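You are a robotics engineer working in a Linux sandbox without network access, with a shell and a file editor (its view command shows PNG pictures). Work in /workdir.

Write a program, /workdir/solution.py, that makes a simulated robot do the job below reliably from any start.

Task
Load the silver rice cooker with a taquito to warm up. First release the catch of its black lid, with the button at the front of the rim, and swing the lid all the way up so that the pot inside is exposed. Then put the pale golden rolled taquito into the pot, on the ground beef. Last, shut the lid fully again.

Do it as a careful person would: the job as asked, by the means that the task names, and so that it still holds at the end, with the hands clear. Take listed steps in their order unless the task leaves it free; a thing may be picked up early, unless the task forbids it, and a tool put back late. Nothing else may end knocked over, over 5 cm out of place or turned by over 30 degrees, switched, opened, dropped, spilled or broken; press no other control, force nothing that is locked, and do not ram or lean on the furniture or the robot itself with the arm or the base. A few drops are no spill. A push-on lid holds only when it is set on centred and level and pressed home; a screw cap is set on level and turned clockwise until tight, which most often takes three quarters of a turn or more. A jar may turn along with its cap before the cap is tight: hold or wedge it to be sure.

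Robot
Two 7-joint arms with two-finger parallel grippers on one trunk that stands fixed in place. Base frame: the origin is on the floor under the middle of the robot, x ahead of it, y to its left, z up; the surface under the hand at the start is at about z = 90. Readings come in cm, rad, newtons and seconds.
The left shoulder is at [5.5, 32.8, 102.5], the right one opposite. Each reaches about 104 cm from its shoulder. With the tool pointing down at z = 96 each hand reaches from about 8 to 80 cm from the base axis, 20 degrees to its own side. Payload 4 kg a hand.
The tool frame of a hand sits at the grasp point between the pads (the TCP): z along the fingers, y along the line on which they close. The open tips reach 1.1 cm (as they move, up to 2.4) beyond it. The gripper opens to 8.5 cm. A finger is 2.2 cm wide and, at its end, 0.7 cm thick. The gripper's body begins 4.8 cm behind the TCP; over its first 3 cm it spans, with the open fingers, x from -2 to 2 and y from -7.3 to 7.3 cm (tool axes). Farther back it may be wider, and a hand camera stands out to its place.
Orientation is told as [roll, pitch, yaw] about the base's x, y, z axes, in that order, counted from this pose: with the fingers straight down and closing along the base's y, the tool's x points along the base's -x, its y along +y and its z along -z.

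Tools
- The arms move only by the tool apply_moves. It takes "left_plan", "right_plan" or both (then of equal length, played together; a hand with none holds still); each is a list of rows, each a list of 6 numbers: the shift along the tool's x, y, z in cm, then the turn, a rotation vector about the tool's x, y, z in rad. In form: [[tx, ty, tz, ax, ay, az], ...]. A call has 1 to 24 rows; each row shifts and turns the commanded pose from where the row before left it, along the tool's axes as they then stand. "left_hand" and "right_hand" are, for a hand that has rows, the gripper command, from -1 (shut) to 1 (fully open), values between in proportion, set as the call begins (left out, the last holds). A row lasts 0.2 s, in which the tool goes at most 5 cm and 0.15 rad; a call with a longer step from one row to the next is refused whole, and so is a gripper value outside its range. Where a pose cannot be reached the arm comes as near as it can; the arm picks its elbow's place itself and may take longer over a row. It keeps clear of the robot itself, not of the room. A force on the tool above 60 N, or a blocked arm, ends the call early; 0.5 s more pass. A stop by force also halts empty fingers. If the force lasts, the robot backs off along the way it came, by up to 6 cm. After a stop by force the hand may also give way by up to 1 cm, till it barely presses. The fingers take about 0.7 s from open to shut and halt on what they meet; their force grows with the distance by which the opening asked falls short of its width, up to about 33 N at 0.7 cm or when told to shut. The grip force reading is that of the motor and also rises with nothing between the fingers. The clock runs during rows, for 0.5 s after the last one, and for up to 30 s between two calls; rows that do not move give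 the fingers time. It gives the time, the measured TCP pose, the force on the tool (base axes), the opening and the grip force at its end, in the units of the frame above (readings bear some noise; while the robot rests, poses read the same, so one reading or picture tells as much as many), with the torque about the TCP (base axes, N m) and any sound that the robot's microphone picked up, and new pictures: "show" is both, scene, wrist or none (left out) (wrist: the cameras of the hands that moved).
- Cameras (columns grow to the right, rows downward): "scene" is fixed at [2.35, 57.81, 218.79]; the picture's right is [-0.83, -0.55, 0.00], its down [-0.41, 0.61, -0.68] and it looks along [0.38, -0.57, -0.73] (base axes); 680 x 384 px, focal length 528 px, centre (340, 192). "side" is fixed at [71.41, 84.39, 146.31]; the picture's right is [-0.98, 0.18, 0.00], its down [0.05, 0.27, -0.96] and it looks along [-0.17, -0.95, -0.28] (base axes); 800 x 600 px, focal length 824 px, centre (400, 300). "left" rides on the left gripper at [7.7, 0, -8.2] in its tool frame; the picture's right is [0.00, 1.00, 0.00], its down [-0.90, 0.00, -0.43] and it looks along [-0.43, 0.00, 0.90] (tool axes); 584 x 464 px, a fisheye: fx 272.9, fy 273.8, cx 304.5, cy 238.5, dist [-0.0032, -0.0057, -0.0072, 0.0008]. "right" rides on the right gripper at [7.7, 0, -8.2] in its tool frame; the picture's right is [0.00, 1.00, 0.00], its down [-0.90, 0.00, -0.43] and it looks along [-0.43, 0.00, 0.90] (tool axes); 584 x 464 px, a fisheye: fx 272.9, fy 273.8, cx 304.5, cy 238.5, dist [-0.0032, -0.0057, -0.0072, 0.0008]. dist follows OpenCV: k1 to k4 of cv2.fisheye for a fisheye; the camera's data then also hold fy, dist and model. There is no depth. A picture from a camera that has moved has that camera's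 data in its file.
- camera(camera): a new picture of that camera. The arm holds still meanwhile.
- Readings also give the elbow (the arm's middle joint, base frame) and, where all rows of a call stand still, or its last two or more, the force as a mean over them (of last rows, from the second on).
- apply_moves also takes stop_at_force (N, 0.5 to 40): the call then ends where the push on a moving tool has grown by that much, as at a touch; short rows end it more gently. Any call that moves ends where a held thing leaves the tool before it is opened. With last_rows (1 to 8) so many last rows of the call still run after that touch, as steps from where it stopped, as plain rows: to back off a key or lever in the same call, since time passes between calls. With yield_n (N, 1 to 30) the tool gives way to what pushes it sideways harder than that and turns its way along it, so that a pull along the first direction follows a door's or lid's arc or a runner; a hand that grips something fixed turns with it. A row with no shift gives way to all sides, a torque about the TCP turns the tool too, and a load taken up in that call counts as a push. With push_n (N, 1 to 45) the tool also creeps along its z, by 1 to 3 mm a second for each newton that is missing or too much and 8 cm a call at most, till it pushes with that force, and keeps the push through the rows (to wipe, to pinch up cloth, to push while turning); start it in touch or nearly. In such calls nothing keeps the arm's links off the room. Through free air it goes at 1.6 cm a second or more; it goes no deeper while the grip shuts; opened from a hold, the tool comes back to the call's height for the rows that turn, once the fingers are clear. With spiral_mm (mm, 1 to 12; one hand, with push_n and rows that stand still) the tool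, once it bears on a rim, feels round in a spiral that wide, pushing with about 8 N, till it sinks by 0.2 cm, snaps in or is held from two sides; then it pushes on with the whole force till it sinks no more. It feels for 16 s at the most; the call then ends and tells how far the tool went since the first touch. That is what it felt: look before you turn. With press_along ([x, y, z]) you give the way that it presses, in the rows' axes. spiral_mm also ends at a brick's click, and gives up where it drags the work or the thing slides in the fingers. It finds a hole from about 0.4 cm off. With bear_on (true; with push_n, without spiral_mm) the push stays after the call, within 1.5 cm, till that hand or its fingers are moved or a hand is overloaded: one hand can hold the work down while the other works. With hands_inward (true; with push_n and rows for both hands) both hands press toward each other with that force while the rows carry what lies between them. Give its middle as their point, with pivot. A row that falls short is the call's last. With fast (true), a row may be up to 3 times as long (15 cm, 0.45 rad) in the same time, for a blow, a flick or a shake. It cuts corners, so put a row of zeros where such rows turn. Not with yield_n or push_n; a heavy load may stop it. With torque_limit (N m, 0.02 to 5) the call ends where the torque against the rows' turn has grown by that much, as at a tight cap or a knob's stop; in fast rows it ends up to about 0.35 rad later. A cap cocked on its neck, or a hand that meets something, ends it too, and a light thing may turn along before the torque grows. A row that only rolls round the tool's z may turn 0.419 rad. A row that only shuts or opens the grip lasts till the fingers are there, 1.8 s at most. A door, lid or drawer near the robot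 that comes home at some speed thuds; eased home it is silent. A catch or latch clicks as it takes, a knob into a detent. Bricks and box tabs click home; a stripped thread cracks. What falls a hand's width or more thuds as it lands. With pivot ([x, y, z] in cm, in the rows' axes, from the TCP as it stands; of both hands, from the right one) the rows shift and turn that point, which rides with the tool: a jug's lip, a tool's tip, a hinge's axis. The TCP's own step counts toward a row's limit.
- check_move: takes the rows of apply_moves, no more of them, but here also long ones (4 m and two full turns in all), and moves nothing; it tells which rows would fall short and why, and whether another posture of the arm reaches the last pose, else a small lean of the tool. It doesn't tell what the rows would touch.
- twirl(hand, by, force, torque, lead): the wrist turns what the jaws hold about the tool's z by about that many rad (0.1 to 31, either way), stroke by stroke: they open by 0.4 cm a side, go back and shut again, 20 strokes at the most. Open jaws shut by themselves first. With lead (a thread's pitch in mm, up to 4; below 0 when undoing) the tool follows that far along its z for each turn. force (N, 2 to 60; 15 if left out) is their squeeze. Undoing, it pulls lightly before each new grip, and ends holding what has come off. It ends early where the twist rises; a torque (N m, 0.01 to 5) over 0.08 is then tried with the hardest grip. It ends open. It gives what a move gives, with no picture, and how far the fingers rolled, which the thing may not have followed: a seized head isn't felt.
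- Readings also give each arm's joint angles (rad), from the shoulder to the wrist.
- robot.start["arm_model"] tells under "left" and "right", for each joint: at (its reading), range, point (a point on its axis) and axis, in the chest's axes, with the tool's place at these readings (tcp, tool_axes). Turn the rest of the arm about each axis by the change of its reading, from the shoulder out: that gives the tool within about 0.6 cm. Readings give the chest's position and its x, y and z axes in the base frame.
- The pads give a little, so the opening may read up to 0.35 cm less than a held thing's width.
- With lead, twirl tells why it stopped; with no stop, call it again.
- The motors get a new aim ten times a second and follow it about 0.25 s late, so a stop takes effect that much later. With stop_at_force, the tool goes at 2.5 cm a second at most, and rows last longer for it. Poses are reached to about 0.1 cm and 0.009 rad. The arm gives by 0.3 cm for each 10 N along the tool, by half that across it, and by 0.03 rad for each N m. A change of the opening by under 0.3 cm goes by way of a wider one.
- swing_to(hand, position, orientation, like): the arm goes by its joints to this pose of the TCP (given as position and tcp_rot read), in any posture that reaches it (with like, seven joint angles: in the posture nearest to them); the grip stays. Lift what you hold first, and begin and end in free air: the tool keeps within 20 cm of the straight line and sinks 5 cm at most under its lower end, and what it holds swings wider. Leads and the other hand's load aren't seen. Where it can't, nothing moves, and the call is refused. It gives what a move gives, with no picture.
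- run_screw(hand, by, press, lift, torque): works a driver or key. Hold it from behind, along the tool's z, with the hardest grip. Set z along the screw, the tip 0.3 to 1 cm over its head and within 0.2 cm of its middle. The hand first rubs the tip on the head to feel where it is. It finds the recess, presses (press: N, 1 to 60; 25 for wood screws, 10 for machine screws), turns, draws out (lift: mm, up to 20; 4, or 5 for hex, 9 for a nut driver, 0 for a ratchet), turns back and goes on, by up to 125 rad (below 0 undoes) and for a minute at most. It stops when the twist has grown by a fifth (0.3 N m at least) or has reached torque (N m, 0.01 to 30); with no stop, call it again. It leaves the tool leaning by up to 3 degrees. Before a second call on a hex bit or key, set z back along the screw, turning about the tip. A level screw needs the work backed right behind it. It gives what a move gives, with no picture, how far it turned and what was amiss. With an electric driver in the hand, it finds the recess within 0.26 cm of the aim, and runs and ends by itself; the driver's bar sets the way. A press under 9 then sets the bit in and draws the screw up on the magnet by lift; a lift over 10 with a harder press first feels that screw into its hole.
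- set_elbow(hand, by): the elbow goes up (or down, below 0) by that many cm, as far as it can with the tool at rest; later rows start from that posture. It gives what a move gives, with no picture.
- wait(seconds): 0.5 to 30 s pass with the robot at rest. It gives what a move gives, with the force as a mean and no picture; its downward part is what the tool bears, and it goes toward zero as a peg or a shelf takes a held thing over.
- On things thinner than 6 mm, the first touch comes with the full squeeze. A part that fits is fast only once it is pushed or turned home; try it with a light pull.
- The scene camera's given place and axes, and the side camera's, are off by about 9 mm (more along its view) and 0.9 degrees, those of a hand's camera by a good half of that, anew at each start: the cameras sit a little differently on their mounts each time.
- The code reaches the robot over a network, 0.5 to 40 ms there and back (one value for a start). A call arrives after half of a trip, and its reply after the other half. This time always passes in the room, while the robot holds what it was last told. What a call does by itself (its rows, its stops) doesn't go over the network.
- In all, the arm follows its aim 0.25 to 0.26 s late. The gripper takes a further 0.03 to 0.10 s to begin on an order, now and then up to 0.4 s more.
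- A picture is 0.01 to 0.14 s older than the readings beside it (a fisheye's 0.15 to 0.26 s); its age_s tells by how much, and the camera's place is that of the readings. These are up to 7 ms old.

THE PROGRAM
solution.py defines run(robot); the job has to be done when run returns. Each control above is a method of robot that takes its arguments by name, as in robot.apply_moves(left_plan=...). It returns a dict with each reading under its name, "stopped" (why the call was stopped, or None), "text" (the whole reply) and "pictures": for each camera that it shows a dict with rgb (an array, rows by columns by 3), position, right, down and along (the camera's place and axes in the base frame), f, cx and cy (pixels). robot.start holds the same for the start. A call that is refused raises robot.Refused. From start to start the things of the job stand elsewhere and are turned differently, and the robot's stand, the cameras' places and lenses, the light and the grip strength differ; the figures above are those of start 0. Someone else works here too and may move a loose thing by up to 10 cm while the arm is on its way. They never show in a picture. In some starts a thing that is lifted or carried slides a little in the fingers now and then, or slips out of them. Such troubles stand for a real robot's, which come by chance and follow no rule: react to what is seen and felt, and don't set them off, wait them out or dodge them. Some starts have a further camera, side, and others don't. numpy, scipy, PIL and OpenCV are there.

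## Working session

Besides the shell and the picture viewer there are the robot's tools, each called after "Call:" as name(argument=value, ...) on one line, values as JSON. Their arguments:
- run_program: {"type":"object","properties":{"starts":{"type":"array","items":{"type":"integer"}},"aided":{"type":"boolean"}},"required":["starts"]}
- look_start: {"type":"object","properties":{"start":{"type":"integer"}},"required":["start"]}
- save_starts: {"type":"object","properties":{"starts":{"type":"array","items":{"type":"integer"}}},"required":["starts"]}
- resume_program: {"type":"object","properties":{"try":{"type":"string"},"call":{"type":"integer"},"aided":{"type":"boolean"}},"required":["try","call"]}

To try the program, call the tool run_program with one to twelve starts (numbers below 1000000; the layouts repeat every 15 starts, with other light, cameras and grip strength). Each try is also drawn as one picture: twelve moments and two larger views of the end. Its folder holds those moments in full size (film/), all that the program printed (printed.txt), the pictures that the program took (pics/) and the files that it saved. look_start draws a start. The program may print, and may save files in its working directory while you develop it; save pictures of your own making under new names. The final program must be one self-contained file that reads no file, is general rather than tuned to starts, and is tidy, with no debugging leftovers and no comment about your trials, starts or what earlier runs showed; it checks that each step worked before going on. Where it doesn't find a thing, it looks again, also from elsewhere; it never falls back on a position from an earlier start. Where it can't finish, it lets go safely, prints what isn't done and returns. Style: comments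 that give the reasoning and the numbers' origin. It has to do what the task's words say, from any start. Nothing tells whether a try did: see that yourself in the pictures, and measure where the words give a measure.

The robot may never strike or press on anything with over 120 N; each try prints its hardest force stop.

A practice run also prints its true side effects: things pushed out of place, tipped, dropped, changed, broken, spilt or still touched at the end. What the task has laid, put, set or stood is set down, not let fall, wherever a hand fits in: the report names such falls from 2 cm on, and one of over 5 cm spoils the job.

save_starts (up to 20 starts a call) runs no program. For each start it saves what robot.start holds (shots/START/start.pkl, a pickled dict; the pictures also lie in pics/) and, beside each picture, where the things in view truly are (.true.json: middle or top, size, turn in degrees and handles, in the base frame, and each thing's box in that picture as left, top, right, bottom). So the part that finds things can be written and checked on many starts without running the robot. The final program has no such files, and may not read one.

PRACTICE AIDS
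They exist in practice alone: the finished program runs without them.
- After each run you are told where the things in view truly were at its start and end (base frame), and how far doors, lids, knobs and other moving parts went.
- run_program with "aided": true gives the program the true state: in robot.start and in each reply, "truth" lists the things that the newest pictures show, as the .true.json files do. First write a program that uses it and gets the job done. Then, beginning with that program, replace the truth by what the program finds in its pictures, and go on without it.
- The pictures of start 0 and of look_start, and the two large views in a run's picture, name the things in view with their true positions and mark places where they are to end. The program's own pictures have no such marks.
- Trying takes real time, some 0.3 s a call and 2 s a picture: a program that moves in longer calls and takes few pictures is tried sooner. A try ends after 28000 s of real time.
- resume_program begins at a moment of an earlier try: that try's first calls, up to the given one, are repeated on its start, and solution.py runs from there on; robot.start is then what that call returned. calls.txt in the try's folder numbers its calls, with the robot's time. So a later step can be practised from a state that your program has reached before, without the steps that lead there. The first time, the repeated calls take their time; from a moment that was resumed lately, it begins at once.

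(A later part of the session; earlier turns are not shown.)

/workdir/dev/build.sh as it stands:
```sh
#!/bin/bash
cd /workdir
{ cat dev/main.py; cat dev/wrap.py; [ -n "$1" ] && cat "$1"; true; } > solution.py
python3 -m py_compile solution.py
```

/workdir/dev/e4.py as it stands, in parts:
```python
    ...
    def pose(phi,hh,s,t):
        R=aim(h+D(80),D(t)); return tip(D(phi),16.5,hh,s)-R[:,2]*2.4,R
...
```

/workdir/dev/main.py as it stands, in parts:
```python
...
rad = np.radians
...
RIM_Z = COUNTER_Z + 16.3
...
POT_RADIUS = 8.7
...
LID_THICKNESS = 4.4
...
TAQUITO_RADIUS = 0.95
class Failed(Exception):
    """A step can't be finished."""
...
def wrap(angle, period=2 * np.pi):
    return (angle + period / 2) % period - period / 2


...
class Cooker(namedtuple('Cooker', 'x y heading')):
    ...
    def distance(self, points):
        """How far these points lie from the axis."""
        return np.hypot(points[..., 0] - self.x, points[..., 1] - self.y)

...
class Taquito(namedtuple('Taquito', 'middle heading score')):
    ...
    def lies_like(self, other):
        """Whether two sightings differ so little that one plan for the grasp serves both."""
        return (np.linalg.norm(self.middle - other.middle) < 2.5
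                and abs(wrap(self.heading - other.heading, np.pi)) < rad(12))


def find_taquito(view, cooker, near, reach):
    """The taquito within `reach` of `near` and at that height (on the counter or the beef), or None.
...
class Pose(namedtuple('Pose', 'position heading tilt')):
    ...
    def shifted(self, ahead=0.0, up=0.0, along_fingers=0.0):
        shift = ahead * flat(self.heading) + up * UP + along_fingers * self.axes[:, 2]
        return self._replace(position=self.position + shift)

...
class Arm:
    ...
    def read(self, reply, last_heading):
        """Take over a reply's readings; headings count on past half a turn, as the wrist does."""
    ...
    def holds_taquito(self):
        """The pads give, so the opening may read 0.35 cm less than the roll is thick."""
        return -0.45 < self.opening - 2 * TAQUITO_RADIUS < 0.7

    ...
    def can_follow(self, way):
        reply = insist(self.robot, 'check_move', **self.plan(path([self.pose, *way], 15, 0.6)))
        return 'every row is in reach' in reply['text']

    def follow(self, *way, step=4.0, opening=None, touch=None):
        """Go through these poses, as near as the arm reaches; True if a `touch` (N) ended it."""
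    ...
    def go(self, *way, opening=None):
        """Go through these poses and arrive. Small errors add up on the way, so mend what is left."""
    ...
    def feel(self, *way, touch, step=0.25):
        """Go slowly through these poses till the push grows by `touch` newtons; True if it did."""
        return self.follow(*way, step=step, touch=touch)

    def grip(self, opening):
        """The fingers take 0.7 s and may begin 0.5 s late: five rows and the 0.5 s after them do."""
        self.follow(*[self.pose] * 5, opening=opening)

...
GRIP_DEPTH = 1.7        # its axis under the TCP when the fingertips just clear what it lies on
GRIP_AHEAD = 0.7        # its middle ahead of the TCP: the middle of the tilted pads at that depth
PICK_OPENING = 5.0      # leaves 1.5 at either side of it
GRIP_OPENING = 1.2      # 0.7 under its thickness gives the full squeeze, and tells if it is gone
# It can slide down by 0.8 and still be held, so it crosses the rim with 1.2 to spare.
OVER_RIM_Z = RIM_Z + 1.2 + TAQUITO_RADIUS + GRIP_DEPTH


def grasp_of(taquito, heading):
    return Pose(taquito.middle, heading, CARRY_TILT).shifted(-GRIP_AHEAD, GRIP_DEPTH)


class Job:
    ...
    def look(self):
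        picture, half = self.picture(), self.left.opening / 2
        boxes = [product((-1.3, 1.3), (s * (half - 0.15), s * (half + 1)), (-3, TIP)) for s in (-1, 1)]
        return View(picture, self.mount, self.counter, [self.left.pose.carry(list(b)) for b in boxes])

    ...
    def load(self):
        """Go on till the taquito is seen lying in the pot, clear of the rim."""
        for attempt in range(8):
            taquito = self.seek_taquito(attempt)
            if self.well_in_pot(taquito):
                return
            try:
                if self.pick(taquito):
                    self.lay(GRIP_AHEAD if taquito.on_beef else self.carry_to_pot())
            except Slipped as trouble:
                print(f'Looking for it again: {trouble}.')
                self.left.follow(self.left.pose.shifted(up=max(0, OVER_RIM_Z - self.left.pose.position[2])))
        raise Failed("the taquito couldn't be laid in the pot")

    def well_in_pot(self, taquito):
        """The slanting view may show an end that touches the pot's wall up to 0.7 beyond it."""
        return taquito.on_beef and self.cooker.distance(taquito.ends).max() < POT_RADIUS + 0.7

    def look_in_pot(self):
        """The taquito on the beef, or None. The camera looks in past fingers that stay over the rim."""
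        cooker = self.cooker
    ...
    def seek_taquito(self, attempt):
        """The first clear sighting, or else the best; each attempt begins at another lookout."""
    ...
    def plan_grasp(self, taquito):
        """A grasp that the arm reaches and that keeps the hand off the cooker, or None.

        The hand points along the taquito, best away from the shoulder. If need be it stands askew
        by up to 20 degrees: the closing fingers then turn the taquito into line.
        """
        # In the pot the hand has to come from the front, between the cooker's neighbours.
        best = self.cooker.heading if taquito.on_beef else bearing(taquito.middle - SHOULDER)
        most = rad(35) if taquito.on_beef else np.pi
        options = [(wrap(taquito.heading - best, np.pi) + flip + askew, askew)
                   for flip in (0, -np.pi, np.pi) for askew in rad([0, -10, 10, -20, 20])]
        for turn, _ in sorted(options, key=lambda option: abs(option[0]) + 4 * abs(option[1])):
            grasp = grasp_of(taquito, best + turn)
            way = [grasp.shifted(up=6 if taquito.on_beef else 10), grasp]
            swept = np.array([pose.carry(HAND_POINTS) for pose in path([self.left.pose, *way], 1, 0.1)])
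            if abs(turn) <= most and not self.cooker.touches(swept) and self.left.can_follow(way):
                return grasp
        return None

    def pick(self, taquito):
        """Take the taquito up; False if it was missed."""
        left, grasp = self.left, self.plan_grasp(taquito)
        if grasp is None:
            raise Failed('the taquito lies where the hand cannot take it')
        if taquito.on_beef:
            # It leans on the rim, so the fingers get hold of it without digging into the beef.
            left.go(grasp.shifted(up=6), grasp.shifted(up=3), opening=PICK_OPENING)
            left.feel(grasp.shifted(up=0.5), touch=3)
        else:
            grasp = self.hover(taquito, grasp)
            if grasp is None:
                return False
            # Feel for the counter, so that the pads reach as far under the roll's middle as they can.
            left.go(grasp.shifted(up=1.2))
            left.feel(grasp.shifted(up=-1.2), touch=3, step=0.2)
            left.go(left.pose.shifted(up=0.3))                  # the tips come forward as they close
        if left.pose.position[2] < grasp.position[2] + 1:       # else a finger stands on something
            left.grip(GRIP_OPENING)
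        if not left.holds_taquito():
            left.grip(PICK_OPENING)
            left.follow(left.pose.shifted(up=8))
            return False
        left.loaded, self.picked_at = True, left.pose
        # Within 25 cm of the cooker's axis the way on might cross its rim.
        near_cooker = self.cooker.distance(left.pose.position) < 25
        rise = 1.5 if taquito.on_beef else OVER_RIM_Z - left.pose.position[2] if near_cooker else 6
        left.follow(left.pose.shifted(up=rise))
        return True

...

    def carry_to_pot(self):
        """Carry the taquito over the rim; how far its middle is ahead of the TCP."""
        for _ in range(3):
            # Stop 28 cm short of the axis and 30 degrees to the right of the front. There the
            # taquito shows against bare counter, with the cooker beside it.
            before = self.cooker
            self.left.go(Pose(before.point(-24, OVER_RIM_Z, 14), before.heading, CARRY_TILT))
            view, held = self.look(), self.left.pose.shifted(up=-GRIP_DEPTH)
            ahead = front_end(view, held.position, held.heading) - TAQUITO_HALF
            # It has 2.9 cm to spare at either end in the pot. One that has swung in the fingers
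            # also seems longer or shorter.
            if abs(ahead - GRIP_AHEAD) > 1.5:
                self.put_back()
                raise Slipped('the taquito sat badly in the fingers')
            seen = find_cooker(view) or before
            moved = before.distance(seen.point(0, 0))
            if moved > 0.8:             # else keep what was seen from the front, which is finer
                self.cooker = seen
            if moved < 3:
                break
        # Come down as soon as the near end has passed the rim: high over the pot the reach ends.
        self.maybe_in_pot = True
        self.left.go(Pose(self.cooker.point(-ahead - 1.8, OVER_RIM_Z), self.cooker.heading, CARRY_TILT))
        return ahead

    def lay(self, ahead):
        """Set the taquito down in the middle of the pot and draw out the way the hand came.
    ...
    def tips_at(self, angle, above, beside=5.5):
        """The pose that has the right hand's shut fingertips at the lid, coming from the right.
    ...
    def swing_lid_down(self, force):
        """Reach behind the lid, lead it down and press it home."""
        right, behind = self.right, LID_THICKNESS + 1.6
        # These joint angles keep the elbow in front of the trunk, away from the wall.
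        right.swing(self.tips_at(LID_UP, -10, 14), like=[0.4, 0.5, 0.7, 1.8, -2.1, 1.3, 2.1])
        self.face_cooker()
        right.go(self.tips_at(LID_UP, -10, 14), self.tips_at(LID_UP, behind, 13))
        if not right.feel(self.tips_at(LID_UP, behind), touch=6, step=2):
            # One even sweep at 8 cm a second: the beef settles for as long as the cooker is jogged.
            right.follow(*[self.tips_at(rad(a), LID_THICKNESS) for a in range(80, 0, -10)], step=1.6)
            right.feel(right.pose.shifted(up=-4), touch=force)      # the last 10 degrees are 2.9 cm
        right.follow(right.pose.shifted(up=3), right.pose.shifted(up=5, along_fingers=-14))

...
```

View /workdir/m0.png

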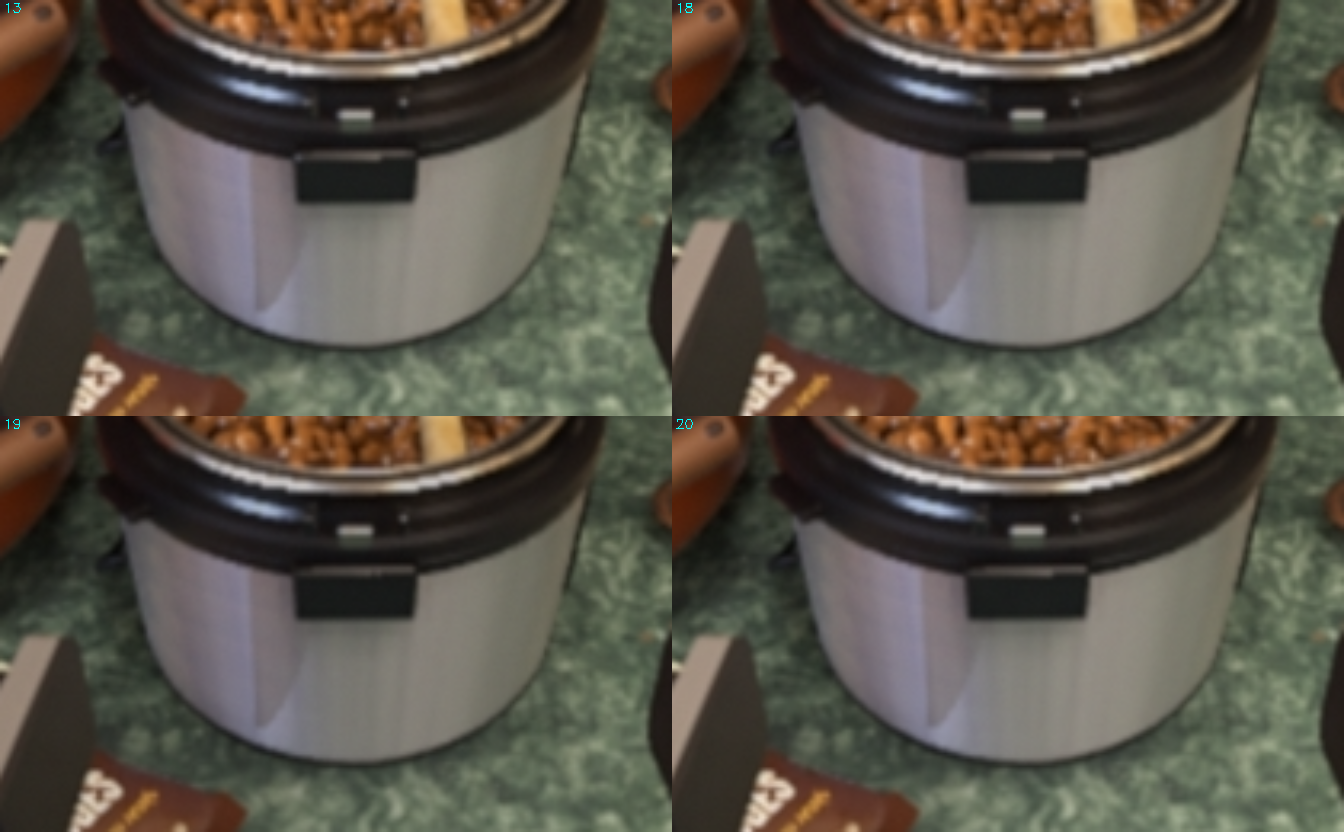

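```bash
cd /workdir; cp dev/main.py dev/main_v1.py; cat > dev/ed5.py <<'E'
s=open('/workdir/dev/main.py').read()
def rep(a,b):
    global s
    assert s.count(a)==1,(s.count(a),a)
    s=s.replace(a,b)
rep('''            taquito = self.seek_taquito(attempt)
            if self.well_in_pot(taquito):
                return
            try:
                if self.pick(taquito):
                    self.lay(GRIP_AHEAD if taquito.on_beef else self.carry_to_pot())
''','''            taquito = self.seek_taquito(attempt)
            # From the slanting view, an end that is propped on the pot's wall seems to be at
            # the wall or up to 0.7 beyond it, and so does one that lies flat against it.
            beyond_wall = self.cooker.distance(taquito.ends).max() - POT_RADIUS
            if taquito.on_beef and beyond_wall < -0.4:
                return
            grasp = self.plan_grasp(taquito)
            if grasp is None:
                if taquito.on_beef and beyond_wall < 0.7:
                    return              # the lid will tell whether it is in the way
                raise Failed('the taquito lies where the hand cannot take it')
            try:
                if taquito.on_beef:
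                    self.move_to_middle(grasp)
                elif self.pick_up(taquito, grasp):
                    self.lay(self.carry_to_pot())
''')
rep('''    def well_in_pot(self, taquito):
        """The slanting view may show an end that touches the pot's wall up to 0.7 beyond it."""
        return taquito.on_beef and self.cooker.distance(taquito.ends).max() < POT_RADIUS + 0.7

''','')
rep('''            way = [grasp.shifted(up=6 if taquito.on_beef else 10), grasp]
''','''            way = [grasp.shifted(*offset) for offset in (INTO_POT if taquito.on_beef else HOVER)] + [grasp]
''')
a=s.index('    def pick(self, taquito):'); b=s.index('    def carry_to_pot(self):')
s=s[:a]+'''    def take_hold(self):
        """Shut the fingers; if they haven't got the taquito, open them, lift them and give False."""
        self.left.grip(GRIP_OPENING)
        if self.left.holds_taquito():
            self.left.loaded, self.picked_at = True, self.left.pose
        else:
            self.left.grip(PICK_OPENING)
            self.left.follow(self.left.pose.shifted(up=8))
        return self.left.loaded

    def pick_up(self, taquito, grasp):
        """Take the taquito up from the counter; False if it was missed."""
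        left, grasp = self.left, self.hover(taquito, grasp)
        if grasp is None:
            left.follow(left.pose.shifted(up=6))
            return False
        # Feel for the counter, so that the pads reach as far under the roll's middle as they can.
        left.go(grasp.shifted(up=1.2))
        left.feel(grasp.shifted(up=-1.2), touch=3, step=0.2)
        if left.pose.position[2] > grasp.position[2] + 0.7:     # a finger stands on something
            left.follow(left.pose.shifted(up=8))
            return False
        left.go(left.pose.shifted(up=0.3))                      # the tips come forward as they close
        if not self.take_hold():
            return False
        # Within 25 cm of the cooker's axis the way on might cross its rim.
        near_cooker = self.cooker.distance(left.pose.position) < 25
        left.follow(left.pose.shifted(up=OVER_RIM_Z - left.pose.position[2] if near_cooker else 6))
        return True

    def hover(self, taquito, grasp):
        """Look twice on the way down, as someone may move it; the mended grasp, or None if it is off."""
        for offset in HOVER:
            self.left.follow(grasp.shifted(*offset), opening=PICK_OPENING)
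            seen = find_taquito(self.look(), self.cooker, taquito.middle, 4)
            if not (seen and seen.lies_like(taquito)):
                return None
            grasp = grasp_of(seen, grasp.heading + wrap(seen.heading - taquito.heading, np.pi))
            taquito = seen
        return grasp if self.left.can_follow([grasp]) else None

    def move_to_middle(self, grasp):
        """Take a taquito that has slipped onto the pot's wall or rim, and lay it anew.

        The fingers stop short of the beef, or where the palm meets the roll's raised end.
        """
        self.left.go(*[grasp.shifted(*offset) for offset in INTO_POT], opening=PICK_OPENING)
        self.left.feel(grasp.shifted(up=0.5), touch=3)
        if self.take_hold():
            self.left.follow(self.left.pose.shifted(up=1.5))
            self.lay(GRIP_AHEAD)

'''+s[b:]
rep('''OVER_RIM_Z = RIM_Z + 1.2 + TAQUITO_RADIUS + GRIP_DEPTH
''','''OVER_RIM_Z = RIM_Z + 1.2 + TAQUITO_RADIUS + GRIP_DEPTH
# Stops on the way to a grasp, as (ahead, up). From 2 back the camera sees the roll's near end.
HOVER = [(-2, 10), (-2, 3.5)]
INTO_POT = [(0, 6), (0, 3)]
''')
rep('''            # One even sweep at 8 cm a second: the beef settles for as long as the cooker is jogged.
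            right.follow(*[self.tips_at(rad(a), LID_THICKNESS) for a in range(80, 0, -10)], step=1.6)
            right.feel(right.pose.shifted(up=-4), touch=force)      # the last 10 degrees are 2.9 cm
''','''            # One even sweep at 15 cm a second: the beef settles for as long as the cooker is jogged.
            right.follow(*[self.tips_at(rad(a), LID_THICKNESS) for a in range(85, 0, -10)])
            # The last 5 degrees are 1.5 cm, and the arm and the seal give by as much again.
            right.feel(right.pose.shifted(up=-3.5), touch=force, step=0.33)
''')
open('/workdir/dev/main.py','w').write(s)
E
python3 dev/ed5.py && python3 -m pyflakes dev/main.py; awk 'length>110' dev/main.py; dev/build.sh
```

```text
python3.13: No module named pyflakes
```

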